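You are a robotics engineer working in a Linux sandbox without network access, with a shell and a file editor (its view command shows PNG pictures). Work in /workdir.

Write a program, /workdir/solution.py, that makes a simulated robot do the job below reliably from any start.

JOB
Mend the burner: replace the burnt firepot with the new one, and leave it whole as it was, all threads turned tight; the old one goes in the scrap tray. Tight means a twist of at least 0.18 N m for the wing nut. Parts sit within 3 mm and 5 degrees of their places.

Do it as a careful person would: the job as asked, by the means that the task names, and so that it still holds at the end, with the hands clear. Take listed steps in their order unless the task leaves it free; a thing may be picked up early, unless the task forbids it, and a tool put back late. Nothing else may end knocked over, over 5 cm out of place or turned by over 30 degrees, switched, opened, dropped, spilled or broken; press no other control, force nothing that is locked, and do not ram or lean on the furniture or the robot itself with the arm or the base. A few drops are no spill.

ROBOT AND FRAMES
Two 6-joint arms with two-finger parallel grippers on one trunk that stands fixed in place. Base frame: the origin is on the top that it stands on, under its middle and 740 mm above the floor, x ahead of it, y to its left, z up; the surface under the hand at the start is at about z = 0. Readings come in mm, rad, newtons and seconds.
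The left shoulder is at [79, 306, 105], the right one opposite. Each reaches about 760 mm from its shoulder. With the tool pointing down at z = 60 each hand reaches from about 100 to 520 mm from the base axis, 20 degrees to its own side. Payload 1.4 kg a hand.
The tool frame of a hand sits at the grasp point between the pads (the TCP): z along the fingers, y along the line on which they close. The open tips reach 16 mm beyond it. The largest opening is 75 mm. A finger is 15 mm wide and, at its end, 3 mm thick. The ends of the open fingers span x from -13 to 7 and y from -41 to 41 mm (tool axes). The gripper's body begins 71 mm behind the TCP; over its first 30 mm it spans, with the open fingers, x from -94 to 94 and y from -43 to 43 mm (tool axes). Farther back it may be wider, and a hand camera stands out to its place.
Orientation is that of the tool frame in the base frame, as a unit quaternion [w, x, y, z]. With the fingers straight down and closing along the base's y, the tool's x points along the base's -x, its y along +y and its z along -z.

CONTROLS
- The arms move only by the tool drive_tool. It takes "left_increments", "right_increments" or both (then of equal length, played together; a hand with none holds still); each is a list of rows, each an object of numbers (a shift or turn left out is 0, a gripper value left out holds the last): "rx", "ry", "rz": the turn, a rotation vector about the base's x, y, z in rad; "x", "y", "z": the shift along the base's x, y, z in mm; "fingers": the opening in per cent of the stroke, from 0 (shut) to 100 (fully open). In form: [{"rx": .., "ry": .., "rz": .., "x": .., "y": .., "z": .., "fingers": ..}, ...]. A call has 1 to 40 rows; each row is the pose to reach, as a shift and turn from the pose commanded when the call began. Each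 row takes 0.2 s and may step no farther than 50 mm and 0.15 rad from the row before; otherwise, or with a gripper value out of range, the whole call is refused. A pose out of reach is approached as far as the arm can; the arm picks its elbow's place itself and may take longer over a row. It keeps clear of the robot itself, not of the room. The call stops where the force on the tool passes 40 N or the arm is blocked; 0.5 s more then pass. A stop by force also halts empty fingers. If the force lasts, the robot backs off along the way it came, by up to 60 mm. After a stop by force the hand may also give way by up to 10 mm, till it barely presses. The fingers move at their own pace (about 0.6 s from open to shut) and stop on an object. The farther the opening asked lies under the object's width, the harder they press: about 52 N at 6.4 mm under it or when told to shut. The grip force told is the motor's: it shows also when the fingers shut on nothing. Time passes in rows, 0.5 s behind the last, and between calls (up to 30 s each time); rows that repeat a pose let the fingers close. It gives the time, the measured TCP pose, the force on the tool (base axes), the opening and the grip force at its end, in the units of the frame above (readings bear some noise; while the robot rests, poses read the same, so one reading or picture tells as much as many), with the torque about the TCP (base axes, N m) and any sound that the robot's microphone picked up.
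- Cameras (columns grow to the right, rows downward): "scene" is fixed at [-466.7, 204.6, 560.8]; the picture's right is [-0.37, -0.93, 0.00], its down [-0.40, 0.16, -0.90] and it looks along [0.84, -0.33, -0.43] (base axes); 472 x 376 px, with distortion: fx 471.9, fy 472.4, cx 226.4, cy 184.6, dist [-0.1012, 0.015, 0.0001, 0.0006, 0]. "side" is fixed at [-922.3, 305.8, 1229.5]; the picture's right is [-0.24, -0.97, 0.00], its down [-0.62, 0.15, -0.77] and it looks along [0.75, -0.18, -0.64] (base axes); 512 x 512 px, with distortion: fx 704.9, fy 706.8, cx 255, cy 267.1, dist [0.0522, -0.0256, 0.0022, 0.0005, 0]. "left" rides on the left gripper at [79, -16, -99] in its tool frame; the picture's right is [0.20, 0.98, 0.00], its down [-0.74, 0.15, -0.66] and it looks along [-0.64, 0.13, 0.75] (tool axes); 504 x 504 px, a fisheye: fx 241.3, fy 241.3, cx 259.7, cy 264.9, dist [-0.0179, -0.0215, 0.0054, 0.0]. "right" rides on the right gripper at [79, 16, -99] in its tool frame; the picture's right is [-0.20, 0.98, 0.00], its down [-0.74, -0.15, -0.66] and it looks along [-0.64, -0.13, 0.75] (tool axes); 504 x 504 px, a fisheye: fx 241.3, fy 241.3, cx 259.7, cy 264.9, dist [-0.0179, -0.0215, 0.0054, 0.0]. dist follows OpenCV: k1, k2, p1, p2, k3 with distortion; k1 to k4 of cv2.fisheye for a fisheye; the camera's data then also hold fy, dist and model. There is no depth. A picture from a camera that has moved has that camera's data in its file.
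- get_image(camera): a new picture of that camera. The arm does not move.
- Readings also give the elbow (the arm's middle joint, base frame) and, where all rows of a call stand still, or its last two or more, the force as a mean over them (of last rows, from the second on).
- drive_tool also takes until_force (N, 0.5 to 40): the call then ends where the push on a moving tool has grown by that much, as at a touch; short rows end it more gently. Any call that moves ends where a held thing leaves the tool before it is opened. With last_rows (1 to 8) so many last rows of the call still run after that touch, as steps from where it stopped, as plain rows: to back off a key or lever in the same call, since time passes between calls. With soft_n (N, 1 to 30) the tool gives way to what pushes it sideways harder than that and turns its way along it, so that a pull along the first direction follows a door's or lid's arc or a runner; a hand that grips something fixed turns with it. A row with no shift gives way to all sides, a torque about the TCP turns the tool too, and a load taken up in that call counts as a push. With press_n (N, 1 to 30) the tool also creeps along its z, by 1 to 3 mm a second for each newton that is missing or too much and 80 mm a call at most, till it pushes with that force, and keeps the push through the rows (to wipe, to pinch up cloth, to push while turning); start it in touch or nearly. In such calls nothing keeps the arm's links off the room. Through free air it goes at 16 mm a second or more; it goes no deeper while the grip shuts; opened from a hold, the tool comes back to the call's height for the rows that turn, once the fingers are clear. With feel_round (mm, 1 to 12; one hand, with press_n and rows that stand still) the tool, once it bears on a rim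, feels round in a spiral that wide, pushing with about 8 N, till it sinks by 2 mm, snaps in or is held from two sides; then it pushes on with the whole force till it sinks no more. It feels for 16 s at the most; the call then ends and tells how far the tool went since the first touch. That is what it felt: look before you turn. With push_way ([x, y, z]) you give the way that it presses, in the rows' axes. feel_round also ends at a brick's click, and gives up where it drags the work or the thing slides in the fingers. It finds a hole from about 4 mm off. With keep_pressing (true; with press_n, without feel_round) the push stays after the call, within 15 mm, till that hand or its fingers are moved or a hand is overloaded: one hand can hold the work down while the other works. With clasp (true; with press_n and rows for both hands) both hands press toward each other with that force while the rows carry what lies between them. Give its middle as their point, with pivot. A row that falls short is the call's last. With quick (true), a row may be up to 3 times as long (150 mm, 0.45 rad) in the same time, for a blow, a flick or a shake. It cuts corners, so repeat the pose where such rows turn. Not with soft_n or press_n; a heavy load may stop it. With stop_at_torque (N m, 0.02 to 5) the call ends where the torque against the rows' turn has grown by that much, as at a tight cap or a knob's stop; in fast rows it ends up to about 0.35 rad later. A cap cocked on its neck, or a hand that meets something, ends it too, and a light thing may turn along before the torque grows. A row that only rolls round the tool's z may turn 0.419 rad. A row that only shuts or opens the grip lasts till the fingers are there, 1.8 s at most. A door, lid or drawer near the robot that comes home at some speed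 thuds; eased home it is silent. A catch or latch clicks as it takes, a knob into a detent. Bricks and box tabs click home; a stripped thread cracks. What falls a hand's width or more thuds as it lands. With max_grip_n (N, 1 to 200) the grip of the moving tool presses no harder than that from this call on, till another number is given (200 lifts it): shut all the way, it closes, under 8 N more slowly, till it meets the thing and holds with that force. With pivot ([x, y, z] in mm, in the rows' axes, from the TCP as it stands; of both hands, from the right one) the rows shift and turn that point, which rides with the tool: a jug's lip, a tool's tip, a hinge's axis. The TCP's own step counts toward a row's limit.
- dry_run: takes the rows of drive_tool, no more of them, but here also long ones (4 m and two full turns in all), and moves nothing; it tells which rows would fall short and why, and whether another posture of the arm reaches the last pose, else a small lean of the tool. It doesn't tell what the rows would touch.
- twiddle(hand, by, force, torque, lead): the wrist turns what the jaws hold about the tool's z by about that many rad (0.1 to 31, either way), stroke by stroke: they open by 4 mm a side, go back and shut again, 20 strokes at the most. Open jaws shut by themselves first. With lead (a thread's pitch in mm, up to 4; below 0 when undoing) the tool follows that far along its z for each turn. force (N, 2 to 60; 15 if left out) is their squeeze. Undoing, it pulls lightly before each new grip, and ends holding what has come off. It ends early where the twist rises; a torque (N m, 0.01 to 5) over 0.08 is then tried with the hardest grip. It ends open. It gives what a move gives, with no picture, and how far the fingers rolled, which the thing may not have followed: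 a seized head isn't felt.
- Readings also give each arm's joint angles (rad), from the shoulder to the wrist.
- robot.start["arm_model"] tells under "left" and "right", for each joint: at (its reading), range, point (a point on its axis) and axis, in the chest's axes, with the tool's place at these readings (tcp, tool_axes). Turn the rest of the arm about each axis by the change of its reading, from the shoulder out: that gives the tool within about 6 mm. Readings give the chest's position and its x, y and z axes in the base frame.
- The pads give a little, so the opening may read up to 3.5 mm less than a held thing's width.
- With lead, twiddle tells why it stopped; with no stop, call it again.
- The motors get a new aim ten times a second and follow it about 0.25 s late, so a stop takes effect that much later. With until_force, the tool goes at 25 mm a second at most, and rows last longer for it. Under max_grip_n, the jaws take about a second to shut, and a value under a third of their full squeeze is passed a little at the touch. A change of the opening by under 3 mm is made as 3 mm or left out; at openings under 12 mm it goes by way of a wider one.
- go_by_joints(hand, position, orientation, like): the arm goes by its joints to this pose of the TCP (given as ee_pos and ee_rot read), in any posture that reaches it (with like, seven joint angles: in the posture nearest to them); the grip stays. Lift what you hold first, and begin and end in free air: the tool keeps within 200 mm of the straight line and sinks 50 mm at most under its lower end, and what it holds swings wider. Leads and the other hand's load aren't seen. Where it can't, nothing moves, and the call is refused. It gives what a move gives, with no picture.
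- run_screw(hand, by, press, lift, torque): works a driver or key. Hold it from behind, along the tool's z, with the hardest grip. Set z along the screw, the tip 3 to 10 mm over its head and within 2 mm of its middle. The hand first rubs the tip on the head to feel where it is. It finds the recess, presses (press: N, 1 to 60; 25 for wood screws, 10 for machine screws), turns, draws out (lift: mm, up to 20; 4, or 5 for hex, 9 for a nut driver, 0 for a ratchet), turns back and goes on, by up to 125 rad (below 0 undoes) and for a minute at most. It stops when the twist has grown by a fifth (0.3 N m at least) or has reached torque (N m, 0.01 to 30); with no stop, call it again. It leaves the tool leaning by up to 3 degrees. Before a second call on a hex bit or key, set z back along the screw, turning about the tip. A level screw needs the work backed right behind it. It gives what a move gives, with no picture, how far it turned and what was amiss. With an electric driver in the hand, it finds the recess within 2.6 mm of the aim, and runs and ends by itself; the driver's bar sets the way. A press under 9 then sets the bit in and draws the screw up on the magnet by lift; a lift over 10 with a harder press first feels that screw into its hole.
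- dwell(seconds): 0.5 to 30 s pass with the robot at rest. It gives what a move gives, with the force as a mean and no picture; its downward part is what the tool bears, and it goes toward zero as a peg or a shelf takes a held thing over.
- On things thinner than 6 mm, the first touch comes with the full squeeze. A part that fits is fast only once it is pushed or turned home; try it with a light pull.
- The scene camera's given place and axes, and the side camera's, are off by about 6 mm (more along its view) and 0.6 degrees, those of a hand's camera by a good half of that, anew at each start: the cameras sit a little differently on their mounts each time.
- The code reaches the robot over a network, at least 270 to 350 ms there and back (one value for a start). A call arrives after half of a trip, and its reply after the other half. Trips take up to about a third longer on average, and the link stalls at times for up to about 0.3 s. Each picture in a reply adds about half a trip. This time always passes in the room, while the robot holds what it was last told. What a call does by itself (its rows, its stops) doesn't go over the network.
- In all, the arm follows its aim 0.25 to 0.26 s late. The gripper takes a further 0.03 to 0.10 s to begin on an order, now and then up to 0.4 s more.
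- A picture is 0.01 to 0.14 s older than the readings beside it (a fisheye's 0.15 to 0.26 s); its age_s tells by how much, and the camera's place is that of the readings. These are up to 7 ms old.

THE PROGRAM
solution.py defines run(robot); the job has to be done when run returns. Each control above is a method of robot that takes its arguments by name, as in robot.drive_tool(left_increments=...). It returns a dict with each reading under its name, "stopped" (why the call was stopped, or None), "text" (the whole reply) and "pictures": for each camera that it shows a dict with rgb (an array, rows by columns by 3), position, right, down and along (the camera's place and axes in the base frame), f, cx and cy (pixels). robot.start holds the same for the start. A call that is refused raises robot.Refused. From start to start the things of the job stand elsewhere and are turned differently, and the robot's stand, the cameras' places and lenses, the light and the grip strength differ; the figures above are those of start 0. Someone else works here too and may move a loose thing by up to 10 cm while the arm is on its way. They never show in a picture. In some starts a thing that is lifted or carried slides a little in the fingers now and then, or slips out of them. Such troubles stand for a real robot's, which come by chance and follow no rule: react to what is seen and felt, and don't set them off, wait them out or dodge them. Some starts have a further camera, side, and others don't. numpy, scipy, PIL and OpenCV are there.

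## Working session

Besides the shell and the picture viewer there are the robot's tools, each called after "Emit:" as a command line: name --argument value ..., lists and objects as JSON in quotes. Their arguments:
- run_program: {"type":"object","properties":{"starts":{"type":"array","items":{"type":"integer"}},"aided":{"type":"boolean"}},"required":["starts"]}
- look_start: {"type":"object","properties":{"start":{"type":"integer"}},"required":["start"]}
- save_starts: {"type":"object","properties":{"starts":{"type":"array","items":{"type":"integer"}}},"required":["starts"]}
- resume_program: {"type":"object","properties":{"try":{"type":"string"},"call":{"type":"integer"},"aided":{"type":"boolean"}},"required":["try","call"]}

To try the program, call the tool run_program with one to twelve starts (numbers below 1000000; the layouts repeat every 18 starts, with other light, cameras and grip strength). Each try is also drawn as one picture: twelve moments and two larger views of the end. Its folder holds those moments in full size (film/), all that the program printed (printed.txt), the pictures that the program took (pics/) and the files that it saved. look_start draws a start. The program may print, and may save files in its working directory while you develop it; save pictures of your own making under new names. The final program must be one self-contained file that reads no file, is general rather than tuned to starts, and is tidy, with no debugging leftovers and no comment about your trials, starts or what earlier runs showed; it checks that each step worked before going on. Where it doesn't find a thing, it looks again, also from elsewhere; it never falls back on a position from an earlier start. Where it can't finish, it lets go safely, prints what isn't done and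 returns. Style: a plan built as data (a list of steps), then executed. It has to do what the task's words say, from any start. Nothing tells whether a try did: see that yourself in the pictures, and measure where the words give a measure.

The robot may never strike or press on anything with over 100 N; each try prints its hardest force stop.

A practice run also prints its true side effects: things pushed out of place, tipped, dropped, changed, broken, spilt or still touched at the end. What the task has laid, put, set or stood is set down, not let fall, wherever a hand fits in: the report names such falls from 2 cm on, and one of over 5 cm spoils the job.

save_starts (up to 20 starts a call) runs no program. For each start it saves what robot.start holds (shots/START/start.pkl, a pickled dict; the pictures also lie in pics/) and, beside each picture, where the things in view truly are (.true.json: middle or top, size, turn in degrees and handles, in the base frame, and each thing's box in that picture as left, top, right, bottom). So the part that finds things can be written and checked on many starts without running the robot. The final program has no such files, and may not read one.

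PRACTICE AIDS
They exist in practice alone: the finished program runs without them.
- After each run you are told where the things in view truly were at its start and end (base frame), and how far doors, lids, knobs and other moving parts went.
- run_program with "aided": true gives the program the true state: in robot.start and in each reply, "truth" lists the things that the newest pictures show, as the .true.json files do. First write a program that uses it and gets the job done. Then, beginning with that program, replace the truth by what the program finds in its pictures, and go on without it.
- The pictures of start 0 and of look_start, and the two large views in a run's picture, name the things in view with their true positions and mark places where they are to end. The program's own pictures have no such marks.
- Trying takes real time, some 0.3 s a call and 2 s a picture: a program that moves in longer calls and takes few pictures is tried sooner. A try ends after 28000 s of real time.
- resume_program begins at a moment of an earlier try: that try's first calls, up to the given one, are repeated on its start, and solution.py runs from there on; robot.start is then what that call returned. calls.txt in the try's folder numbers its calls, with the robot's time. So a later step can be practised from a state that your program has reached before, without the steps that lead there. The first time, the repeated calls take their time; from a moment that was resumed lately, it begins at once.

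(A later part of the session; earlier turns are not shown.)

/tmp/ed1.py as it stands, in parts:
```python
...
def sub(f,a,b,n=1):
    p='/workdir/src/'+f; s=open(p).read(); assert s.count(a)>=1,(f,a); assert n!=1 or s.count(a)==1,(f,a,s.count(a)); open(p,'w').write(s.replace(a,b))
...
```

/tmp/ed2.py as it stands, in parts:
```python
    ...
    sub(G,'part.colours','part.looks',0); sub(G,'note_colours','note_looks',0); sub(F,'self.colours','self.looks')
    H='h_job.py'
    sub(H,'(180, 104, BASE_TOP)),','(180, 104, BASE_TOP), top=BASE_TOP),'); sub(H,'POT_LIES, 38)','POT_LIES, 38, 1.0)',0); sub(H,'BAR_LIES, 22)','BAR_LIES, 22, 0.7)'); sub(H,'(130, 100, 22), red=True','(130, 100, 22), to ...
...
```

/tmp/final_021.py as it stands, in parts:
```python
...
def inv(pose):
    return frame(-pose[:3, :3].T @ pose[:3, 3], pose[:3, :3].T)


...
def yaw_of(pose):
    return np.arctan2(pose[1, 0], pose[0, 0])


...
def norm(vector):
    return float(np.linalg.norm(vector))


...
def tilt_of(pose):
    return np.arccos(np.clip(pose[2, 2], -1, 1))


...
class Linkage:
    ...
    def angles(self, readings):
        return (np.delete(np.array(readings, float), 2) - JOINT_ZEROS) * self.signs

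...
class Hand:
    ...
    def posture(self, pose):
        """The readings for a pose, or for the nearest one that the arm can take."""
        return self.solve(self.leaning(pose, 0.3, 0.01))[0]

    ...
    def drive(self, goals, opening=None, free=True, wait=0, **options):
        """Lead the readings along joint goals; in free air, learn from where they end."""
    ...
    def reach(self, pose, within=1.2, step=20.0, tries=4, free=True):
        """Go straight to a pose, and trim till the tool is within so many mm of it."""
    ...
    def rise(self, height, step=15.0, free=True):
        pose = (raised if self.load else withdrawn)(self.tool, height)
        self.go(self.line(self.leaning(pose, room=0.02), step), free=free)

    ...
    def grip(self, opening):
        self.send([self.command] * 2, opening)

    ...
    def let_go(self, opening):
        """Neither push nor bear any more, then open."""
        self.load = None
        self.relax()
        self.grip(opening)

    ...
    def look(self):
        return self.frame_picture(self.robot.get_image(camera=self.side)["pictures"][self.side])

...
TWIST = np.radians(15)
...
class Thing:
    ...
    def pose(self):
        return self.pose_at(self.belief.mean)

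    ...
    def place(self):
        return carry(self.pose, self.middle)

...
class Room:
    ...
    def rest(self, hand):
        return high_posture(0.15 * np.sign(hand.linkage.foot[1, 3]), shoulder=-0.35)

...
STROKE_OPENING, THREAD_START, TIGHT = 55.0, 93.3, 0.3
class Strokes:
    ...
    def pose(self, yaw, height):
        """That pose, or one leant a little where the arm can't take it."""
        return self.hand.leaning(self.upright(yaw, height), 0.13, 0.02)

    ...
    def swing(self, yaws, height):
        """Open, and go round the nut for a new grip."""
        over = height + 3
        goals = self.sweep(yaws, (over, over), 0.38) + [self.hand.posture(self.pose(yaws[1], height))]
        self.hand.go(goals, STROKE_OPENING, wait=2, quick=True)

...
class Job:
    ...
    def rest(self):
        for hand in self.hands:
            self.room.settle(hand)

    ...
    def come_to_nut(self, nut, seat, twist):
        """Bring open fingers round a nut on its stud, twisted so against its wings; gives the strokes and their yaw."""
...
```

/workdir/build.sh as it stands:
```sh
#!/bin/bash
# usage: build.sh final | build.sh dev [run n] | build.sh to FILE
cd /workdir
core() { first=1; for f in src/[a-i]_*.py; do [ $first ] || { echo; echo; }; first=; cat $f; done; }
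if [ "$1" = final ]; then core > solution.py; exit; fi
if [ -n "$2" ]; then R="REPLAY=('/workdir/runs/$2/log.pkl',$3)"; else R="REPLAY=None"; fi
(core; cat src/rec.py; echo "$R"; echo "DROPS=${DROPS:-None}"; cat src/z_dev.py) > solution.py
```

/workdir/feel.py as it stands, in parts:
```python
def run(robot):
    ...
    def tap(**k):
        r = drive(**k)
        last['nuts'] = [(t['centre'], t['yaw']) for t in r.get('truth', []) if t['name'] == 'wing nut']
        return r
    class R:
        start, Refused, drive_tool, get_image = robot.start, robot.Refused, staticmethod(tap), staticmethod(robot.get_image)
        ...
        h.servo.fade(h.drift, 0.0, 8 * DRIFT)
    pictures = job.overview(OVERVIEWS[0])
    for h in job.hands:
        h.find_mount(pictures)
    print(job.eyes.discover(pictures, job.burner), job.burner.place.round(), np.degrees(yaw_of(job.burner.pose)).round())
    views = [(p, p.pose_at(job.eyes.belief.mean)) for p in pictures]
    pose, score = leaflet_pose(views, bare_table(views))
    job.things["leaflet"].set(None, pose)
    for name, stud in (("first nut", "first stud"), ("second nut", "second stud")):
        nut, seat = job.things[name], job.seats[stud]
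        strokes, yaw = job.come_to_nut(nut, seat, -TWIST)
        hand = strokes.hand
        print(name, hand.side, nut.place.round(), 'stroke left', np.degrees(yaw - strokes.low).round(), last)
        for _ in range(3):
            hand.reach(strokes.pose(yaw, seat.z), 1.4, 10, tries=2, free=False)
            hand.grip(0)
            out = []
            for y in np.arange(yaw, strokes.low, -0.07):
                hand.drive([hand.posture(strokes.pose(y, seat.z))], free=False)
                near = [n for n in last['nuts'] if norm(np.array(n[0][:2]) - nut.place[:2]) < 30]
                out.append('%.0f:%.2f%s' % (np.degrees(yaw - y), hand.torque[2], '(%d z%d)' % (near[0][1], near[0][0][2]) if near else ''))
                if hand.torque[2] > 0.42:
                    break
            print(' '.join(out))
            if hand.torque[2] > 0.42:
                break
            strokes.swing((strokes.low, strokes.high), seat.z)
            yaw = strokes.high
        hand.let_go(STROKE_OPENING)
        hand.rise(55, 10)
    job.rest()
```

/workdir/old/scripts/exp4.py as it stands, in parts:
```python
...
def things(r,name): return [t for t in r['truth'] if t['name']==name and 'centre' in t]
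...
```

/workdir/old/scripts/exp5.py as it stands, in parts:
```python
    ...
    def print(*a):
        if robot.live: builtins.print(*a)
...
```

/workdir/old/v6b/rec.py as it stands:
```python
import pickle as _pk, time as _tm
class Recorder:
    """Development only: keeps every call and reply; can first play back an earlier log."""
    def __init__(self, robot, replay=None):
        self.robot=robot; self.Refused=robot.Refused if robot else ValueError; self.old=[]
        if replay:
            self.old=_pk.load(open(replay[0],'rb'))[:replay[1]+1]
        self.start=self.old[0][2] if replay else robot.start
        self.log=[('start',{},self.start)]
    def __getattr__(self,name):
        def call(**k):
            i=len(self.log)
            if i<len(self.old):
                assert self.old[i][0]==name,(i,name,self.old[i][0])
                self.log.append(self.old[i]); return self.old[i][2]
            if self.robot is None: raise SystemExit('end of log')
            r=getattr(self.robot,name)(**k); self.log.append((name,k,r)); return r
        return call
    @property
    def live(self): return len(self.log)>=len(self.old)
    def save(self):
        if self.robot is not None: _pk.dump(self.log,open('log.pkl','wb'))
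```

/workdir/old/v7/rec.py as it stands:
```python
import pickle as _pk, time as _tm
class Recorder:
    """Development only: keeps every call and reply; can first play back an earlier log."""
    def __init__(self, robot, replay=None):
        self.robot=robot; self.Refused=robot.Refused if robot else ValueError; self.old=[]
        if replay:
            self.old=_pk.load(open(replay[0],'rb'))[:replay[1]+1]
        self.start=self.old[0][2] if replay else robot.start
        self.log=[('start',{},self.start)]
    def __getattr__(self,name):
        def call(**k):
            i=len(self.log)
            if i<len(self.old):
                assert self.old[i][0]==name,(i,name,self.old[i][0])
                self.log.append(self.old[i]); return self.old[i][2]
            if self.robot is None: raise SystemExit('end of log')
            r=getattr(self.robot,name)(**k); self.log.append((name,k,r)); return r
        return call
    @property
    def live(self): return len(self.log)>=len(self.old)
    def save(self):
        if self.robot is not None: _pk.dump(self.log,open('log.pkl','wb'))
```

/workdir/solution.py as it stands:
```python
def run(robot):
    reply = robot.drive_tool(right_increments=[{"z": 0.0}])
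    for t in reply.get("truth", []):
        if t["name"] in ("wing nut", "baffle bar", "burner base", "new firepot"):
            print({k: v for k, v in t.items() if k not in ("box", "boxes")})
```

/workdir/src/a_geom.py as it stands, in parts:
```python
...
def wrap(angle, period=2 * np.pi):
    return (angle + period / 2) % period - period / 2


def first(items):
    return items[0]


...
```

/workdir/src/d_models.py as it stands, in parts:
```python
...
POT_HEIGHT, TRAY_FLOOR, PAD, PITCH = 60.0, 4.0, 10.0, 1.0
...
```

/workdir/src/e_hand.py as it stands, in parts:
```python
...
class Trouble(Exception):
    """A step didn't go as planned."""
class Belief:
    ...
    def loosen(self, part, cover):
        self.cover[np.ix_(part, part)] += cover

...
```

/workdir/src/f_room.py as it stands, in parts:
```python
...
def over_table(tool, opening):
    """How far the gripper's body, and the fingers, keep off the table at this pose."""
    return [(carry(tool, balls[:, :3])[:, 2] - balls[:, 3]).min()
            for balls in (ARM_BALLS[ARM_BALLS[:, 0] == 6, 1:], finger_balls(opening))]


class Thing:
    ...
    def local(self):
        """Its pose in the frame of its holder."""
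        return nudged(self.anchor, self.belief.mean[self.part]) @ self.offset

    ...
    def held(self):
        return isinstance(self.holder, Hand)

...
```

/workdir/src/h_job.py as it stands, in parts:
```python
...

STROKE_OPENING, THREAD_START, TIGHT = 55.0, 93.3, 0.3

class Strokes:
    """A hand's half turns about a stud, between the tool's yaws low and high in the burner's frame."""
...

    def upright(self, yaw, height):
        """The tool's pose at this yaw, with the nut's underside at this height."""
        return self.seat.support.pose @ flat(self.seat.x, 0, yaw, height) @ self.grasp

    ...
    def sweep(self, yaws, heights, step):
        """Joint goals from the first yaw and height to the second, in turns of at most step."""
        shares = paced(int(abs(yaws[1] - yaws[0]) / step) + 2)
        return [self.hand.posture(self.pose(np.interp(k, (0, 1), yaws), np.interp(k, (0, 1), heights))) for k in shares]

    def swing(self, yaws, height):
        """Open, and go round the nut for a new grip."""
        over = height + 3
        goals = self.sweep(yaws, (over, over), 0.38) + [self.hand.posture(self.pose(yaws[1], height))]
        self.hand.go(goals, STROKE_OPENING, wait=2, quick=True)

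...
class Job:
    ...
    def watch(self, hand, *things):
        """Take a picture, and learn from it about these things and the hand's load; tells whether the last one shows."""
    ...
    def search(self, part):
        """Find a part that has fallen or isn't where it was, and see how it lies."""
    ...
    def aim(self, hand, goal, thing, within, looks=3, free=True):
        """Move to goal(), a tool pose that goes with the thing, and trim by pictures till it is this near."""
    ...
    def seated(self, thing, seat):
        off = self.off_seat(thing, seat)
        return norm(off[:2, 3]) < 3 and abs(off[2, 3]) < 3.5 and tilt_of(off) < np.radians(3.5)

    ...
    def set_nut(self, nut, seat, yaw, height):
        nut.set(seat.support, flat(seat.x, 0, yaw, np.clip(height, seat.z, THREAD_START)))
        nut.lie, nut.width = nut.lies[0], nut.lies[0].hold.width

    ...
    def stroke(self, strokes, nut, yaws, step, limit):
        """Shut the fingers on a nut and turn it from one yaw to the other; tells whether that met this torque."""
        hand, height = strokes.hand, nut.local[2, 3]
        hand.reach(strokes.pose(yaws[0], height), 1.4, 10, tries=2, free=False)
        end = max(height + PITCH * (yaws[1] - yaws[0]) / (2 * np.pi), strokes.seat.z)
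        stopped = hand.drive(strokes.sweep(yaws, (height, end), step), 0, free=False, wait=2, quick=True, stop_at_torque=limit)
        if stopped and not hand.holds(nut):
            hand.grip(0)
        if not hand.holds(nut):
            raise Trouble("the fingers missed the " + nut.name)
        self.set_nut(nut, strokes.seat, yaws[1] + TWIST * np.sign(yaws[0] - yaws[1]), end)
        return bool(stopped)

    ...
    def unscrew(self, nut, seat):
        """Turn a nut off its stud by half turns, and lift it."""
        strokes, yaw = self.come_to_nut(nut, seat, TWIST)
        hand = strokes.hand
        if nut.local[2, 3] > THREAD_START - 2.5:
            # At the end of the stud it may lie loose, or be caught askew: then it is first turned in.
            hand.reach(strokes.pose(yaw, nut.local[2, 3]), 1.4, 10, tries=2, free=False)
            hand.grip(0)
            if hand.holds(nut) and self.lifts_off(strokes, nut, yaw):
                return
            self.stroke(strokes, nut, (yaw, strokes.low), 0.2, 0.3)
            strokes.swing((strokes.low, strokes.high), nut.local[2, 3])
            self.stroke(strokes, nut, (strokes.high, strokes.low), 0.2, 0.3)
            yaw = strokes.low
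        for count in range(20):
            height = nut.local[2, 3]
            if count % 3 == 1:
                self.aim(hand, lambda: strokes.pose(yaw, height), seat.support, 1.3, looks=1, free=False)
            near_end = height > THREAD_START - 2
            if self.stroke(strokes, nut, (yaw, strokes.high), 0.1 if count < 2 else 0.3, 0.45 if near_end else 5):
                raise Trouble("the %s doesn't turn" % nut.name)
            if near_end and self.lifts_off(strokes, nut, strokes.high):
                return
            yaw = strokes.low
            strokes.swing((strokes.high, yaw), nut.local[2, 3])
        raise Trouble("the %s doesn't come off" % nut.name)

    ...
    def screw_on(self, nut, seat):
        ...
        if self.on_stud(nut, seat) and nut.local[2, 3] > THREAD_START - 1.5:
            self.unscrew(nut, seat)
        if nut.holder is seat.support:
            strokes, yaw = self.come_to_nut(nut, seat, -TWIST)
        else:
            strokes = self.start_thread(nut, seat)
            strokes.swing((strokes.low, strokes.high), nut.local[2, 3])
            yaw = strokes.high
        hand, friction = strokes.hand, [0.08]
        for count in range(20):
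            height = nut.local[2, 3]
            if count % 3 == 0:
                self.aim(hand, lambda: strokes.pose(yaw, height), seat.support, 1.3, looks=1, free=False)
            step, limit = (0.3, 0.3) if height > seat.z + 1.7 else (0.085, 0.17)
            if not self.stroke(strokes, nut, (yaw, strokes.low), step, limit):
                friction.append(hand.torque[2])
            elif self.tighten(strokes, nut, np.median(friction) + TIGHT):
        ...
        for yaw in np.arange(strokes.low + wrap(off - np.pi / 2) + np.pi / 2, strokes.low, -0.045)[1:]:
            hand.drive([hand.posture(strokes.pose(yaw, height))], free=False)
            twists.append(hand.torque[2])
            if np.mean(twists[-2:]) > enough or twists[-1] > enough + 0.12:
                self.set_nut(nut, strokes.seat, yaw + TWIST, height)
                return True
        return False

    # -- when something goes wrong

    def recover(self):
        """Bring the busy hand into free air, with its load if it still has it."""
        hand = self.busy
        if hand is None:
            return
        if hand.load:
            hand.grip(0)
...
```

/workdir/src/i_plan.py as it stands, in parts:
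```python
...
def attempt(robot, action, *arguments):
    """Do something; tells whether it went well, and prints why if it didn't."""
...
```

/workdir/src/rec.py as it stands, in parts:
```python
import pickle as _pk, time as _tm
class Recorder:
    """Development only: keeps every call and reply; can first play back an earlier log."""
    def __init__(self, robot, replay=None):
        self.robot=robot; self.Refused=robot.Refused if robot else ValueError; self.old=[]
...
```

Emit:
resume_program --try "021_start113" --call 470 --aided true

```text
start 113: the program ran to its end; ended at 1016 s after 1 calls; force stops 0; side effects: none; picture: runs/024_start113/film.png
truly, at the start (base frame, mm): burner base middle [392.0, -94.0, 48.0], turned -32.0 degrees; new firepot middle [204.0, 65.0, 30.0], turned 14.0 degrees; baffle bar middle [385.0, -107.0, 92.0], turned -32.0 degrees; wing nut middle [327.0, -71.0, 98.0], turned -32.0 degrees; wing nut middle [442.0, -143.0, 98.0], turned -32.0 degrees; burnt firepot middle [385.0, -107.0, 52.0], turned -32.0 degrees; scrap tray top [454.0, -355.0, 4.0], turned 51.0 degrees; scrap tray middle [454.0, -355.0, 11.0], turned 51.0 degrees; leaflet middle [530.0, 124.0, 133.0], turned -48.0 degrees; white tile shard middle [127.0, 480.0, 9.0], turned -136.0 degrees
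truly, at the end (base frame, mm): burner base middle [393.0, -93.0, 48.0], turned -32.0 degrees; new firepot middle [385.0, -105.0, 52.0], turned -32.0 degrees; baffle bar middle [386.0, -106.0, 92.0], turned -32.0 degrees; wing nut middle [327.0, -70.0, 98.0], turned 126.0 degrees; wing nut middle [442.0, -142.0, 99.0], turned -164.0 degrees; burnt firepot middle [454.0, -355.0, 34.0], turned 51.0 degrees; scrap tray top [454.0, -355.0, 4.0], turned 51.0 degrees; scrap tray middle [454.0, -355.0, 11.0], turned 51.0 degrees; leaflet middle [530.0, 124.0, 133.0], turned -48.0 degrees
{'name': 'burner base', 'centre': [393.0, -93.0, 48.0], 'size': [180.0, 134.0, 95.0], 'yaw': -32.0, 'tilt': 0, 'foot_top_z': [0.0, 95.0]}
{'name': 'new firepot', 'centre': [385.0, -105.0, 52.0], 'size': [90.0, 54.0, 60.0], 'yaw': -32.0, 'tilt': 0, 'foot_top_z': [22.0, 82.0]}
{'name': 'baffle bar', 'centre': [386.0, -106.0, 92.0], 'size': [164.0, 28.0, 20.0], 'yaw': -32.0, 'tilt': 0, 'foot_top_z': [82.0, 102.0]}
{'name': 'wing nut', 'centre': [327.0, -70.0, 98.0], 'size': [38.0, 15.0, 22.0], 'yaw': 126.0, 'tilt': 0, 'foot_top_z': [87.0, 109.0]}
{'name': 'wing nut', 'centre': [442.0, -142.0, 99.0], 'size': [38.0, 15.0, 22.0], 'yaw': -164.0, 'tilt': 0, 'foot_top_z': [88.0, 110.0]}
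```

```bash
cd /workdir && ./py - <<'E'
s=open('feel.py').read()
a=s.index('    for name, stud in (("first nut"')
s=s[:a].replace("last['nuts'] = [(t['centre'], t['yaw']) for t in r.get('truth', []) if t['name'] == 'wing nut']","last['nuts'] = [(t['centre'], t['yaw']) for t in r.get('truth', []) if t['name'] == 'wing nut']; last['bar'] = [(t['centre'], t['foot_top_z']) for t in r.get('truth', []) if t['name'] == 'baffle bar']")+'''    nut, seat = job.things["second nut"], job.seats["second stud"]
    strokes, yaw = job.come_to_nut(nut, seat, TWIST)
    hand, z = strokes.hand, seat.z + 0.6
    def go(a, b, step, most):
        hand.reach(strokes.pose(a, z), 1.4, 10, tries=2, free=False)
        hand.grip(0)
        out = []
        for y in np.arange(a, b, step):
            hand.drive([hand.posture(strokes.pose(y, z))], free=False)
            near = [n for n in last['nuts'] if norm(np.array(n[0][:2]) - nut.place[:2]) < 30]
            out.append('%.2f%s' % (hand.torque[2], '(%d,%d)' % (near[0][1], near[0][0][2]) if near else ''))
            if abs(hand.torque[2]) > most:
                break
        print(' '.join(out), last['bar'])
        return abs(hand.torque[2]) > most
    go(yaw, strokes.high + 0.01, 0.13, 1.3)
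    strokes.swing((strokes.high, strokes.low), z)
    go(strokes.low, strokes.high + 0.01, np.pi / 8, 1.3)
    strokes.swing((strokes.high, strokes.high), z)
    for _ in range(5):
        if go(strokes.high, strokes.low - 0.01, -np.pi / 18, 0.38):
            break
        strokes.swing((strokes.low, strokes.high), z)
    hand.let_go(STROKE_OPENING)
    hand.rise(55, 10)
    job.rest()
'''
open('feel2.py','w').write(s)
E
cat /tmp/final_021.py feel2.py > solution.py; awk '$2>690{printf "%s:%s%s ",$1,$2,($4=="get_image"?"P":"")}' runs/021_start113/calls.txt | cut -c1-2500
```

```text
321:691.6 322:696.1 323:696.4P 324:701.3 325:705.8 326:710.7 327:715.2 328:720.0 329:724.5 330:724.9P 331:730.2 332:734.7 333:739.8 334:743.9 335:749.2 336:753.8 337:754.3P 338:768.1 339:769.4 340:774.1 341:787.3 342:788.7 343:793.3 344:795.9 345:797.0 346:798.1 347:799.1 348:800.2 349:801.2 350:802.2 351:803.3 352:804.3 353:805.4 354:806.9 355:808.3 356:810.3 357:810.7P 358:812.4 359:814.7 360:819.5 361:819.8P 362:821.7 363:822.0P 364:823.8 365:824.8 366:825.8 367:826.9 368:827.2P 369:829.3 370:830.7 371:832.5 372:832.8P 373:834.5 374:841.4 375:841.7P 376:843.6 377:843.9P 378:845.7 379:846.8 380:847.1P 381:849.9 382:855.9 383:857.2 384:861.7 385:862.7 386:863.0P 387:868.4 388:873.0 389:874.0 390:878.7 391:883.6 392:884.6 393:889.5 394:893.9 395:895.0 396:896.0 397:896.4P 398:901.2 399:905.3 400:906.3 401:907.5 402:911.9 403:917.0 404:918.0 405:922.5 406:926.9 407:927.2P 408:932.2 409:937.1 410:938.1 411:939.2 412:944.8 413:949.3 414:950.6 415:951.7 416:952.7 417:953.7 418:954.8 419:955.8 420:957.0 421:958.1 422:959.1 423:960.1 424:961.2 425:962.3 426:963.3 427:964.4 428:965.4 429:966.5 430:967.5 431:968.6 432:969.7 433:970.8 434:971.8 435:972.9 436:973.9 437:974.9 438:976.0 439:977.1 440:978.2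 441:979.2 442:980.2 443:981.6 444:982.6 445:983.7 446:984.7 447:985.8 448:986.8 449:987.9 450:988.9 451:990.0 452:991.1 453:992.1 454:993.2 455:994.4 456:995.6 457:996.6 458:997.7 459:998.7 460:999.8 461:1000.8 462:1001.9 463:1002.9 464:1003.9 465:1005.4 466:1007.3 467:1009.1 468:1009.5P 469:1011.1 470:1014.6 
```

Emit:
resume_program --try "021_start113" --call 470 --aided true

```text
start 113: the program ran to its end; ended at 1255 s after 148 calls; force stops 0; side effects: none; picture: runs/025_start113/film.png
truly, at the start (base frame, mm): burner base middle [392.0, -94.0, 48.0], turned -32.0 degrees; new firepot middle [204.0, 65.0, 30.0], turned 14.0 degrees; baffle bar middle [385.0, -107.0, 92.0], turned -32.0 degrees; wing nut middle [327.0, -71.0, 98.0], turned -32.0 degrees; wing nut middle [442.0, -143.0, 98.0], turned -32.0 degrees; burnt firepot middle [385.0, -107.0, 52.0], turned -32.0 degrees; scrap tray top [454.0, -355.0, 4.0], turned 51.0 degrees; scrap tray middle [454.0, -355.0, 11.0], turned 51.0 degrees; leaflet middle [530.0, 124.0, 133.0], turned -48.0 degrees; white tile shard middle [127.0, 480.0, 9.0], turned -136.0 degrees
truly, at the end (base frame, mm): burner base middle [393.0, -93.0, 48.0], turned -32.0 degrees; new firepot middle [385.0, -105.0, 52.0], turned -32.0 degrees; baffle bar middle [386.0, -106.0, 92.0], turned -32.0 degrees; wing nut middle [327.0, -70.0, 98.0], turned 126.0 degrees; wing nut middle [442.0, -142.0, 98.0], turned 120.0 degrees; burnt firepot middle [454.0, -355.0, 34.0], turned 51.0 degrees; scrap tray top [454.0, -355.0, 4.0], turned 51.0 degrees; scrap tray middle [454.0, -355.0, 11.0], turned 51.0 degrees; leaflet middle [530.0, 124.0, 133.0], turned -48.0 degrees
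True [ 392. -105.   48.] -32.0
0.09(-165,99) -0.06(-158,99) -0.07(-151,99) -0.04(-144,99) -0.06(-137,99) -0.10(-129,99) -0.07(-122,99) -0.10(-115,99) -0.11(-108,99) -0.05(-101,99) -0.11(-93,100) -0.08(-86,100) [([386.0, -106.0, 92.0], [82.0, 102.0])]
0.05(-83,100) -0.08(-60,100) -0.09(-38,100) -0.07(-16,100) -0.05(6,100) -0.07(29,100) -0.05(51,100) -0.07(72,100) -0.08(95,100) [([386.0, -106.0, 92.0], [82.0, 102.0])]
-0.03(95,100) 0.08(85,100) 0.08(75,100) 0.07(65,100) 0.06(55,100) 0.07(46,100) 0.04(36,100) 0.08(26,100) 0.08(16,100) 0.05(6,100) 0.04(-4,100) 0.05(-14,100) 0.04(-23,100) 0.09(-33,100) 0.07(-43,100) 0.03(-53,100) 0.04(-63,100) 0.09(-73,100) 0.06(-83,100) [([386.0, -106.0, 92.0], [82.0, 102.0])]
-0.02(-84,100) 0.05(-94,100) 0.11(-104,99) 0.06(-114,99) 0.09(-124,99) 0.09(-134,99) 0.08(-144,99) 0.09(-154,99) 0.06(-164,99) 0.06(-173,99) 0.08(177,99) 0.06(166,99) 0.08(157,99) 0.10(146,99) 0.06(137,99) 0.06(127,99) 0.07(117,99) 0.06(107,99) 0.03(97,99) [([386.0, -106.0, 92.0], [82.0, 102.0])]
0.03(96,99) 0.10(86,99) 0.04(76,99) 0.13(66,99) 0.10(56,99) 0.06(46,99) 0.07(36,99) 0.11(26,99) 0.12(16,99) 0.11(6,99) 0.07(-4,99) 0.06(-14,99) 0.06(-24,99) 0.11(-33,99) 0.09(-44,99) 0.08(-53,99) 0.09(-63,99) 0.11(-73,99) 0.05(-83,99) [([386.0, -106.0, 92.0], [82.0, 102.0])]
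-0.02(-83,99) 0.09(-93,99) 0.05(-103,98) 0.09(-114,98) 0.04(-124,98) 0.07(-134,98) 0.07(-144,98) 0.07(-153,98) 0.10(-163,98) 0.10(-174,98) 0.07(177,98) 0.08(167,98) 0.07(157,98) 0.05(147,98) 0.15(137,98) 0.28(128,98) 0.46(120,98) [([386.0, -106.0, 92.0], [82.0, 102.0])]
```

```bash
cd /workdir && ./py - <<'E'
s=open('feel.py').read()
s=s.replace("        return r\n","        last['F'] = np.round(r['right_force']).tolist(), np.round(r['right_ft_torque'], 2).tolist(), r['right_grasp_force']\n        return r\n")
s=s.replace("            out = []\n","            out = []\n            print('gap', hand.gap, 'want', nut.width, 'tool in seat', (inv(seat.support.pose) @ hand.tool)[:3, 3].round(1), 'yaw', np.degrees([yaw, yaw_of(nut.local), strokes.low]).round(), 'lean', np.degrees(np.pi - tilt_of(hand.tool)).round(), hand.angles.round(2)); hand.look()\n")
s=s.replace("                if hand.torque[2] > 0.42:\n                    break\n            print","                out[-1] += ' gap %.1f %s\\n' % (hand.gap, last['F'])\n                if hand.torque[2] > 0.42:\n                    break\n            hand.look(); print")
open('feel3.py','w').write(s)
E
cat /tmp/final_021.py feel3.py > solution.py; sed -n 1,29p src/f_room.py; grep -n "def bar_shape" -A32 src/d_models.py
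```

```text
# ---------------------------------------------------------------- the things and the ways to hold them

# Where the pads meet and the line on which they close, in the thing's frame; the gap that the thing gives there;
# the opening that clears it; the tool's leans about that line, in degrees. A mere pinch has only gap and opening.
Hold = namedtuple("Hold", "point across width opening leans")

# A way to lie: the thing's tilt about its x and y, its hold then, and the tilt from which it rolls on toward standing.
Lie = namedtuple("Lie", "tilt hold release")

# The tool's pose in a thing's frame, with the hold that it makes.
Grasp = namedtuple("Grasp", "pose hold")

TWIST = np.radians(15)
STEEP = (0, 12, 24, 32, 36, 39, 42, 45)
POT_WALLS = Hold((0, 0, 44), (0, 1, 0), 53.7, 75, (0, 8, 16, 24, 33, 42, 50, 55, 59, 62))
POT_LIES = [Lie((0, 0), POT_WALLS, None),
            Lie((81, 0), Hold((0, 19, 30), (0, 0, 1), 60, 75, (0, 12, 24)), (26, 0)),
            Lie((0, 81), POT_WALLS, (0, 10)),
            Lie((0, 180), POT_WALLS, (0, 100))]
BAR_LIES = [Lie((0, 0), Hold((0, 0, 13.5), (0, 1, 0), 25.5, 53, (0, 8, 16, 24)), None),
            Lie((97, 0), Hold((0, 4, 10), (0, 0, 1), 20, 34, (0, 12, 24)), (45, 0)),
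            Lie((180, 0), Hold((0, 0, 1), (0, 1, 0), 27.5, 41, (0, 12, 24)), (122, 0))]
NUT_WINGS = Hold((0, 0, 15.5), (1, 0, 0), 37, 54, STEEP)
NUT_LIES = [Lie((0, 0), Hold((0, 0, 8.3), (np.sin(TWIST), np.cos(TWIST), 0), 13.5, 41, (0, 4, 8, 12, 16)), None),
            Lie((90, 0), NUT_WINGS, (12, 0)),
            Lie((116, 0), NUT_WINGS, (28, 0)),
            Lie((180, 0), NUT_WINGS, (116, 0))]


29:def bar_shape():
30-    shape = Shape().solid(block(164, 28, 0, 5))
31-    shape.solid(np.vstack([ring(52, 24, 0, 5.1), ring(32, 24, 0, 20)]), sharp=0.6)
32-    for x, z in itertools.product((-STUD_X, STUD_X), (-0.2, 5.2)):
33-        shape.loop(disc(4, z, 8) + [x, 0, 0])
34-    return shape
35-
36-
37-def finger_shape(gap):
38-    """Both fingers at this opening and the gripper's body, in the tool's frame."""
39-    shape = Shape(2.0)
40-    for side in (-1, 1):
41-        def at(*points):
42-            return (np.array(points, float) + [0, gap / 2, 0]) * [1, side, 1]
43-        tip = [[7, 0.1, 15], [7.5, 2.8, 15], [-3.6, 0.1, 15], [-3.6, 2.8, 15]]
44-        knee = [[7.7, 0, -13], [7.8, 7.6, -13], [-16.3, 0.1, 0.5], [-28, 1, -13], [-24, 7, -13]]
45-        root = [[8, 0, -43], [7.9, 19.9, -42.6], [-43.5, 2, -29.5], [-66, 2, -56], [-60, 25, -56], [8, 27, -60],
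46-                [8, 0, -60]]
47-        shape.solid(at(*tip, *knee), drawn=False)
48-        shape.solid(at(*knee, *root), drawn=False)
49-        shape.solid(at([8, 0, -58], [8, 28, -58], [-66, 0, -56], [-66, 28, -56], [-20, 0, -90], [-20, 26, -90],
50-                       [-66, 0, -90]), drawn=False)
51-        for a, b in ((tip[0], tip[1]), (tip[1], knee[1]), (knee[1], root[1])):
52-            shape.edge(*at(a, b))
53-        for a, b in ((tip[0], tip[2]), (tip[2], knee[2]), (knee[2], root[2])):
54-            shape.edge(*at(a, b), faces=[[-0.7, 0, 0.7], [0, -side, 0]])
55-    shape.solid(block(84, 100, -200, -66) - [44, 0, 0], drawn=False)
56-    return shape
57-
58-
59-def nut_shape():
60-    shape = Shape(1.5).solid(np.vstack([disc(7.0, 0), disc(7.4, 10.8)]))
61-    shape.loop(disc(3.75, 10.8, 12))
```

Emit:
resume_program --try "021_start113" --call 470 --aided true

```text
start 113: the program ran to its end; ended at 1278 s after 177 calls; force stops 0; side effects: none; picture: runs/026_start113/film.png
truly, at the start (base frame, mm): burner base middle [392.0, -94.0, 48.0], turned -32.0 degrees; new firepot middle [204.0, 65.0, 30.0], turned 14.0 degrees; baffle bar middle [385.0, -107.0, 92.0], turned -32.0 degrees; wing nut middle [327.0, -71.0, 98.0], turned -32.0 degrees; wing nut middle [442.0, -143.0, 98.0], turned -32.0 degrees; burnt firepot middle [385.0, -107.0, 52.0], turned -32.0 degrees; scrap tray top [454.0, -355.0, 4.0], turned 51.0 degrees; scrap tray middle [454.0, -355.0, 11.0], turned 51.0 degrees; leaflet middle [530.0, 124.0, 133.0], turned -48.0 degrees; white tile shard middle [127.0, 480.0, 9.0], turned -136.0 degrees
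truly, at the end (base frame, mm): burner base middle [393.0, -93.0, 48.0], turned -32.0 degrees; new firepot middle [385.0, -105.0, 52.0], turned -32.0 degrees; baffle bar middle [386.0, -106.0, 92.0], turned -32.0 degrees; wing nut middle [327.0, -70.0, 98.0], turned 122.0 degrees; wing nut middle [442.0, -142.0, 98.0], turned 136.0 degrees; burnt firepot middle [454.0, -355.0, 34.0], turned 51.0 degrees; scrap tray top [454.0, -355.0, 4.0], turned 51.0 degrees; scrap tray middle [454.0, -355.0, 11.0], turned 51.0 degrees; leaflet middle [530.0, 124.0, 133.0], turned -48.0 degrees
(-95 z99) gap 13.5 ([1.0, 1.0, 2.0], [0.04, -0.12, 0.04], 54.1)
 48:0.07(-99 z98) gap 13.5 ([-4.0, -2.0, 0.0], [0.02, -0.07, 0.07], 53.2)
 52:0.12(-103 z98) gap 13.5 ([-1.0, -1.0, 1.0], [0.03, -0.19, 0.12], 54.1)
 56:0.08(-107 z98) gap 13.5 ([-5.0, -2.0, -1.0], [-0.22, 0.02, 0.08], 54.1)
 60:0.08(-111 z98) gap 13.5 ([-7.0, -2.0, 0.0], [-0.03, -0.07, 0.08], 53.9)
 64:0.07(-115 z98) gap 13.5 ([-7.0, -2.0, -1.0], [0.02, -0.31, 0.07], 53.7)
 68:0.05(-118 z98) gap 13.5 ([-7.0, -2.0, 1.0], [0.07, -0.14, 0.05], 54.3)
 72:0.08(-122 z98) gap 13.2 ([-8.0, -2.0, 0.0], [-0.15, 0.14, 0.08], 53.9)
 76:0.07(-126 z98) gap 13.2 ([-4.0, -1.0, 0.0], [-0.11, 0.12, 0.07], 54.3)
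 80:0.04(-130 z98) gap 13.2 ([-11.0, -4.0, -0.0], [-0.05, -0.5, 0.04], 54.2)
 84:0.09(-134 z98) gap 13.2 ([-2.0, 1.0, -0.0], [-0.1, 0.17, 0.09], 54.2)
 88:0.08(-138 z98) gap 13.2 ([-4.0, -1.0, -2.0], [-0.11, 0.22, 0.08], 53.6)
 92:0.08(-142 z98) gap 13.2 ([0.0, 1.0, 0.0], [-0.1, 0.22, 0.08], 53.8)
 96:0.07(-146 z98) gap 13.2 ([9.0, 3.0, 3.0], [0.23, 0.34, 0.07], 53.9)
 100:0.08(-150 z98) gap 13.2 ([-2.0, -1.0, -0.0], [0.18, 0.1, 0.08], 53.8)
 104:0.09(-154 z98) gap 13.2 ([4.0, 1.0, 2.0], [0.06, 0.16, 0.09], 54.1)
 108:0.06(-158 z98) gap 13.2 ([1.0, 1.0, 1.0], [0.24, -0.23, 0.06], 54.1)
 112:0.09(-162 z98) gap 13.2 ([3.0, 0.0, 2.0], [0.24, 0.13, 0.09], 53.7)
 116:0.06(-166 z98) gap 13.2 ([-2.0, -0.0, -0.0], [0.25, -0.23, 0.06], 54.1)
 120:0.12(-170 z98) gap 13.2 ([6.0, 2.0, 3.0], [0.19, 0.13, 0.12], 54.5)
 124:0.08(-174 z98) gap 13.2 ([7.0, 1.0, 1.0], [0.34, -0.15, 0.08], 53.9)
 128:0.11(-178 z98) gap 13.2 ([3.0, 0.0, 2.0], [0.39, 0.11, 0.11], 53.6)
 132:0.06(178 z98) gap 13.5 ([8.0, 3.0, 3.0], [0.02, 0.28, 0.06], 54.2)
 136:0.04(174 z98) gap 13.5 ([7.0, 3.0, 3.0], [0.07, 0.22, 0.04], 54.1)
 140:0.09(170 z98) gap 13.5 ([9.0, 3.0, 2.0], [0.14, 0.27, 0.09], 53.9)
 144:0.07(167 z98) gap 13.5 ([3.0, 2.0, 1.0], [0.4, -0.16, 0.07], 54.4)
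 148:0.10(163 z98) gap 13.5 ([6.0, 3.0, 3.0], [0.1, 0.11, 0.1], 54.0)
 152:0.07(159 z98) gap 13.5 ([0.0, 1.0, 0.0], [0.37, -0.22, 0.07], 54.0)
 156:0.05(155 z98) gap 13.5 ([5.0, 3.0, 2.0], [0.28, -0.05, 0.05], 54.4)
 160:0.09(151 z98) gap 13.5 ([-1.0, -0.0, -1.0], [0.32, -0.24, 0.09], 53.9)
 164:0.07(147 z98) gap 13.5 ([3.0, 2.0, 1.0], [0.34, -0.22, 0.07], 53.9)
 168:0.11(143 z98) gap 13.5 ([5.0, 1.0, 1.0], [0.31, -0.05, 0.11], 54.2)
 172:0.13(140 z98) gap 13.5 ([7.0, 1.0, 2.0], [0.36, 0.07, 0.13], 54.0)
 176:0.18(136 z98) gap 13.5 ([6.0, 2.0, 3.0], [0.13, 0.13, 0.18], 53.5)
```

```bash
cd /workdir && grep -n -E "^gap|^first|^second|^True" runs/026_start113/printed.txt | cut -c1-220; grep -A14 "^second" runs/026_start113/printed.txt | cut -c1-130 | tail -13; cat runs/023_start113/calls.txt | awk '{printf "%s:%s%s ",$1,$2,($4=="get_image"?"P":"")}' | tail -c 700; echo; ls runs/023_start113/film; ls runs/021_start113/pics | grep png | tail -8 | tr '\n' ' '
```

```text
1:True [ 392. -104.   48.] -32.0
2:first nut right [329. -69. 100.] stroke left 160.0 {'nuts': [([327.0, -70.0, 98.0], 126.0), ([442.0, -142.0, 99.0], -164.0)], 'F': ([-2.0, -2.0, -2.0], [0.06, 0.03, 0.03], 0.1)}
3:gap 13.5 want 13.5 tool in seat [-68.7  -1.7 105.1] yaw [143. -22. -17.] lean 0.0 [ 0.81  0.39 -0.14 -0.24  0.04  1.13]
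8:second nut right [ 445. -142.  100.] stroke left 67.0 {'nuts': [([327.0, -70.0, 98.0], 122.0), ([442.0, -142.0, 99.0], -164.0)], 'F': ([-6.0, -3.0, -3.0], [0.0, -0.08, -0.02], 0.1)}
9:gap 13.5 want 13.5 tool in seat [6.880e+01 1.000e-01 1.052e+02] yaw [ 32.  47. -35.] lean 4.0 [ 0.36  0.71 -0.64 -0.14 -0.01 -0.36]
28:gap 13.5 want 13.5 tool in seat [ 66.9  -0.9 105.4] yaw [145.  47. -35.] lean 4.0 [ 0.46  0.59 -0.44 -0.14  0.1   1.52]
75:gap 13.5 want 13.5 tool in seat [ 68.1  -2.2 104.7] yaw [145.  47. -35.] lean 4.0 [ 0.46  0.59 -0.45 -0.14  0.1   1.52]
0:-0.09(-164 z99) gap 13.2 ([3.0, 1.0, 2.0], [-0.03, 0.0, -0.09], 53.8)
 4:0.13(-168 z99) gap 13.2 ([7.0, 3.0, 3.0], [0.05, 0.15, 0.13], 54.1)
 8:0.09(-171 z99) gap 13.2 ([0.0, -1.0, -1.0], [0.33, -0.28, 0.09], 53.8)
 12:0.10(-175 z99) gap 13.2 ([-1.0, -0.0, -0.0], [0.28, -0.15, 0.1], 53.4)
 16:0.09(-180 z99) gap 13.2 ([9.0, 2.0, 4.0], [0.38, 0.28, 0.09], 54.1)
 20:0.08(177 z99) gap 13.2 ([7.0, 2.0, 4.0], [0.26, 0.0, 0.08], 53.8)
 24:0.07(173 z99) gap 13.2 ([-4.0, -2.0, 0.0], [0.38, -0.14, 0.07], 54.0)
 28:0.12(169 z99) gap 13.2 ([6.0, 1.0, 3.0], [0.27, -0.03, 0.12], 54.1)
 32:0.08(165 z99) gap 13.2 ([4.0, 0.0, 1.0], [0.11, 0.07, 0.08], 54.3)
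 36:0.07(161 z99) gap 13.2 ([1.0, -0.0, 1.0], [0.42, -0.11, 0.07], 54.6)
 40:0.12(157 z99) gap 13.2 ([8.0, 2.0, 3.0], [0.16, 0.08, 0.12], 54.2)
 44:0.09(153 z99) gap 13.5 ([5.0, -2.0, 2.0], [0.57, -0.09, 0.09], 54.1)
 48:0.08(149 z99) gap 13.5 ([1.0, -0.0, -1.0], [0.31, -0.31, 0.08], 54.1)
75:1022.4 476:1022.8P 477:1027.9 478:1028.2P 479:1031.2 480:1031.5P 481:1035.1 482:1038.5 483:1038.9P 484:1041.9 485:1042.2P 486:1047.2 487:1047.5P 488:1050.5 489:1050.8P 490:1069.9 491:1070.2P 492:1076.7 493:1077.0P 494:1081.8 495:1082.1P 496:1082.9P 497:1088.3 498:1088.6P 499:1090.1 500:1090.4P 501:1092.1 502:1093.8 503:1094.8 504:1096.0 505:1097.0 506:1098.5 507:1100.0 508:1102.4 509:1107.1 510:1107.5P 511:1112.9 512:1113.2P 513:1118.5 514:1118.8P 515:1119.6P 516:1122.9 517:1123.3P 518:1125.1 519:1125.4P 520:1127.1 521:1128.2 522:1129.6 523:1130.7 524:1131.8 525:1133.4 526:1134.5 527:1135.5 528:1137.1 529:1138.1 530:1139.2 531:1140.2 532:1141.2 533:1142.7 534:1144.1 535:1146.5 536:1150.0 
00_0s.png
01_41s.png
02_86s.png
03_138s.png
04_197s.png
05_278s.png
06_353s.png
07_492s.png
08_682s.png
09_901s.png
10_1000s.png
11_1150s.png
419_right.png 422_right.png 424_right.png 427_right.png 434_right.png 445_right.png 456_right.png 519_right.png 
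```

```bash
cd /workdir && cat > /tmp/q15.py <<'E'
import glob,re,numpy as np
zs=[]; T=[]
for f in sorted(glob.glob('/workdir/runs/01[6-9]_*/notes.txt')):
    L=open(f).read().splitlines(); un=False
    for i,l in enumerate(L):
        if 'comes_up True' in l and 'taken' in L[i+1]:
            m=next((re.search(r'loc \[(\S+) (\S+) (\S+)',x) for x in L[i+2:i+5] if 'nut OK' in x),None)
            if m: zs.append((float(m[3]),L[i+1].split()[-1]))
        if 'tighten True' in l:
            prev=[x for x in L[max(0,i-6):i] if 'set_nut' in x]
            T.append((f.split('/')[3],[x.split('set_nut')[1].split()[0] for x in prev][-1:],l.split('True')[1].strip()))
z=np.array([a for a,b in zs]); print(len(z),np.percentile(z,[0,5,25,50,75,95,100]))
import collections; print(collections.Counter(t[1][0] for t in T if t[1]))
E
./py /tmp/q15.py; sed -n 30,39p src/f_room.py; sed -n 110,132p src/f_room.py; grep -n "screw_on" -A60 runs/019_start100/notes.txt | grep -E "set_nut|tighten|STOP|comes_up" | cut -c1-170 | head -24
```

```text
74 [16.5  17.2  17.7  18.1  18.5  19.17 19.6 ]
Counter({'87.00': 66})
def tilted(tilt):
    return turn(np.radians([*tilt, 0]))


def over_table(tool, opening):
    """How far the gripper's body, and the fingers, keep off the table at this pose."""
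    return [(carry(tool, balls[:, :3])[:, 2] - balls[:, 3]).min()
            for balls in (ARM_BALLS[ARM_BALLS[:, 0] == 6, 1:], finger_balls(opening))]



    @property
    def grasp(self):
        """The grasp by which a hand holds it."""
        return Grasp(inv(self.local), self.lie.hold)

    def resting(self, tilt):
        """Its pose at this tilt, touching the table under the origin."""
        axes = tilted(tilt)
        return frame([*-(axes @ self.middle)[:2], -(self.corners @ axes[2]).min()], axes)

    def grasps(self, lie):
        """The grasps, each with a cost, for this way to lie; the fingertips keep off what it lies on."""
        hold, up = lie.hold, tilted(lie.tilt)[2]
        leans = np.radians(np.unique(np.r_[hold.leans, np.negative(hold.leans)]))
        for across, lean in itertools.product(np.outer([1, -1], hold.across), leans):
            along = turn(across * lean) @ unit(across * (up @ across) - up)
            for shift in (0, -22, 22) if hold is POT_WALLS and abs(lean) > 0.9 else (0,):
                pose = frame(hold.point - PAD * along + [shift, 0, 0], np.c_[np.cross(across, along), across, along])
                lift = max(0.8 - over_table(self.resting(lie.tilt) @ pose, hold.opening)[1], 0)
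                if lift < 6:
                    yield 3.5 * abs(lean) / leans[-1] + abs(shift) / 10, Grasp(frame(lift * up) @ pose, hold)

386-335 737   comes_up True 9.4 F[-3 0 -2] 
398-346 760   comes_up True 9.3 F[-3 -1 -3] 
410-359 785   comes_up False 1.1 F[-7 3 -12] 
411-359 785   set_nut 92.80 gap 13.4 tq -0.04 F[-7 3 -12] err [18 -5 1 -3] tilt0 
416-362 794  set_nut 92.30 gap 13.3 tq 0.12 F[3 4 1] err [18 -5 2 -3] tilt0 
531-476 1067   comes_up False 2.1 F[-4 3 -10] 
532-476 1067   set_nut 92.80 gap 13.3 tq 0.05 F[-4 3 -10] err [16 -3 1 -2] tilt0 
537-479 1077  set_nut 92.30 gap 13.3 tq 0.07 F[4 -1 3] err [16 -4 1 -2] tilt0 
587-633 1316   set_nut 87.00 gap 55.2 tq 0.00 F[-0 1 1] err [15 -3 -1 -1] tilt0 
598-641 1329  STOP left stopped in row 5 (left hand): the torque grew by the amount asked; the commanded pose is n F [1 0 0] tq-0.03
599-641 1329  set_nut 87.00 gap 13.4 tq -0.03 F[1 0 0] err [14 -4 -0 -5] tilt0 
600-642 1330  tighten False enough 0.38 read 0.11 
602-645 1348  set_nut 87.00 gap 13.3 tq 0.13 F[4 -0 1] err [14 -4 1 -4] tilt0 
604-647 1356  STOP left stopped in row 7 (left hand): the torque grew by the amount asked; the commanded pose is n F [1 0 0] tq-0.15
605-647 1356  set_nut 87.00 gap 13.3 tq -0.15 F[1 0 0] err [14 -4 1 12] tilt0 
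606-652 1361   set_nut 87.00 gap 13.3 tq 0.47 F[-5 1 -0] err [14 -4 1 -7] tilt0 
607-652 1361  tighten True enough 0.41 read 0.47 
```

```bash
cd /workdir && cat > /tmp/e22.py <<'E'
import sys; sys.path.insert(0,'/tmp')
from ed1 import sub
from ed2 import cut
f='h_job.py'
sub(f,'STROKE_OPENING, THREAD_START, TIGHT = 55.0, 93.3, 0.3','STROKE_OPENING, THREAD_START, TIP_ROOM, TIGHT = 55.0, 93.3, 4.5, 0.3')
sub(f,'''    def upright(self, yaw, height):''','''    def level(self, height):
        """The height to work at for a nut this high, so that the fingertips keep off the bar."""
        return max(height, self.seat.z + TIP_ROOM - over_table(self.grasp, STROKE_OPENING)[1])

    def upright(self, yaw, height):''')
sub(f,'''        over = height + 3
        goals = self.sweep(yaws, (over, over), 0.38) + [self.hand.posture(self.pose(yaws[1], height))]
''','''        height = self.level(height)
        goals = self.sweep(yaws, (height + 3,) * 2, 0.38) + [self.hand.posture(self.pose(yaws[1], height))]
''')
sub(f,'''        hand.reach(strokes.pose(yaws[0], height), 1.4, 10, tries=2, free=False)
        end = max(height + PITCH * (yaws[1] - yaws[0]) / (2 * np.pi), strokes.seat.z)
        stopped = hand.drive(strokes.sweep(yaws, (height, end), step), 0, free=False, wait=2, quick=True, stop_at_torque=limit)
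''','''        end = max(height + PITCH * (yaws[1] - yaws[0]) / (2 * np.pi), strokes.seat.z)
        levels = strokes.level(height), strokes.level(end)
        hand.reach(strokes.pose(yaws[0], levels[0]), 1.4, 10, tries=2, free=False)
        stopped = hand.drive(strokes.sweep(yaws, levels, step), 0, free=False, wait=2, quick=True, stop_at_torque=limit)
''')
sub(f,'''                self.aim(hand, lambda: strokes.pose(yaw, height), seat.support, 1.3, looks=1, free=False)
            near_end''','''                self.aim(hand, lambda: strokes.pose(yaw, strokes.level(height)), seat.support, 1.3, looks=1, free=False)
            near_end''')
s=open('/workdir/src/h_job.py').read()
a=s.index("        hand, friction = strokes.hand, [0.08]"); b=s.index("    # -- when something goes wrong")
s=s[:a]+'''        hand, twist = strokes.hand, self.run_down(strokes, nut, yaw)
        hand.let_go(STROKE_OPENING)
        hand.rise(30, 10)
        nut.loosen((0.3, 0.3, 2.5), (0, 0, 20))
        if not self.watch(hand, seat.support, nut) or not self.seated(nut, seat):
            raise Trouble("the %s isn't down on the bar" % nut.name)
        print("The %s holds a twist of %.2f N m." % (nut.name, twist))
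        hand.rise(25)

    def run_down(self, strokes, nut, yaw):
        """Turn a nut till it is tight; gives the twist that it held.

        Fingers that rub on the bar feel like a tight nut, so a twist counts only if a fresh grip meets it again."""
        hand, seat = strokes.hand, strokes.seat
        friction, beyond = [0.08], np.inf
        for count in range(26):
            height, end = nut.local[2, 3], None
            if count % 3 == 0:
                self.aim(hand, lambda: strokes.pose(yaw, strokes.level(height)), seat.support, 1.3, looks=1, free=False)
            step, limit = (0.3, 0.3) if height > seat.z + 1.7 and beyond > 0 else (0.085, 0.17)
            if self.stroke(strokes, nut, (yaw, strokes.low), step, limit):
                end = self.tighten(strokes, nut, np.median(friction) + TIGHT)
            else:
                friction.append(min(hand.torque[2], 0.15))
            if end is None:
                end, beyond, yaw = strokes.low, beyond + yaw - strokes.low, strokes.high
            elif beyond + yaw - end < 0.17:
                return hand.torque[2] - np.median(friction)
            else:
                yaw = min(end + 0.4, strokes.high)
                beyond = end - yaw
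            strokes.swing((end, yaw), nut.local[2, 3])
        raise Trouble("the %s doesn't get tight" % nut.name)

    def tighten(self, strokes, nut, enough):
        """Turn on by small steps till the twist reads enough; gives the yaw there, or None where the stroke ends first."""
        hand, height = strokes.hand, nut.local[2, 3]
        off = yaw_of(inv(strokes.seat.support.pose) @ hand.tool @ inv(strokes.grasp)) - strokes.low
        twists = [hand.torque[2]]
        for yaw in np.arange(strokes.low + wrap(off - np.pi / 2) + np.pi / 2, strokes.low, -0.045)[1:]:
            hand.drive([hand.posture(strokes.pose(yaw, strokes.level(height)))], free=False)
            twists.append(hand.torque[2])
            if np.mean(twists[-2:]) > enough or twists[-1] > enough + 0.12:
                self.set_nut(nut, strokes.seat, yaw + TWIST, height)
                return yaw
        return None

'''+s[b:]
open('/workdir/src/h_job.py','w').write(s)
E
./py /tmp/e22.py; grep -n "torque\|stop_at" fake.py | cut -c1-220; grep -n "set_nut" src/z_dev.py | cut -c1-330
```

```text
34:            s.state[h+'_ft_torque']=[0,0,.05]
35:            if Fake.tight and k.get('stop_at_torque',1)<.2: s.state['stopped']='torque'; s.state[h+'_ft_torque']=[0,0,.5]
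59:_trace(Job,'set_nut',lambda s,r,n,seat,y,h:'%.2f '%h+'gap %.1f tq %.2f F%s %s'%(s.busy.gap,s.busy.torque[2],_f(s.busy.force,0),_truth(n)) if s.busy else '')
```

```bash
cd /workdir && ./build.sh final && ./py - <<'E'
s=open('feel.py').read()
a=s.index('    for name, stud in (("first nut"')
s=s[:a]+'''    nut, seat = job.things["second nut"], job.seats["second stud"]
    def true():
        return [(n[1], n[0][2]) for n in last['nuts'] if norm(np.array(n[0][:2]) - nut.place[:2]) < 30]
    tighten, stroke = Job.tighten, Job.stroke
    def t2(self, strokes, nut, enough):
        r = tighten(self, strokes, nut, enough)
        print(' tighten', None if r is None else round(np.degrees(r)), 'read %.2f' % strokes.hand.torque[2], true())
        return r
    def s2(self, strokes, nut, yaws, step, limit):
        r = stroke(self, strokes, nut, yaws, step, limit)
        print('stroke from', round(np.degrees(yaws[0])), r, 'read %.2f' % strokes.hand.torque[2], true())
        return r
    Job.tighten, Job.stroke = t2, s2
    Strokes.level = lambda self, height: 87 - 2.0
    for _ in range(3):
        if attempt(R, job.screw_on, nut, seat):
            break
        job.recover()
    job.rest()
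'''
open('feel4.py','w').write(s)
E
cat feel4.py >> solution.py
```

```text
(no output)
```

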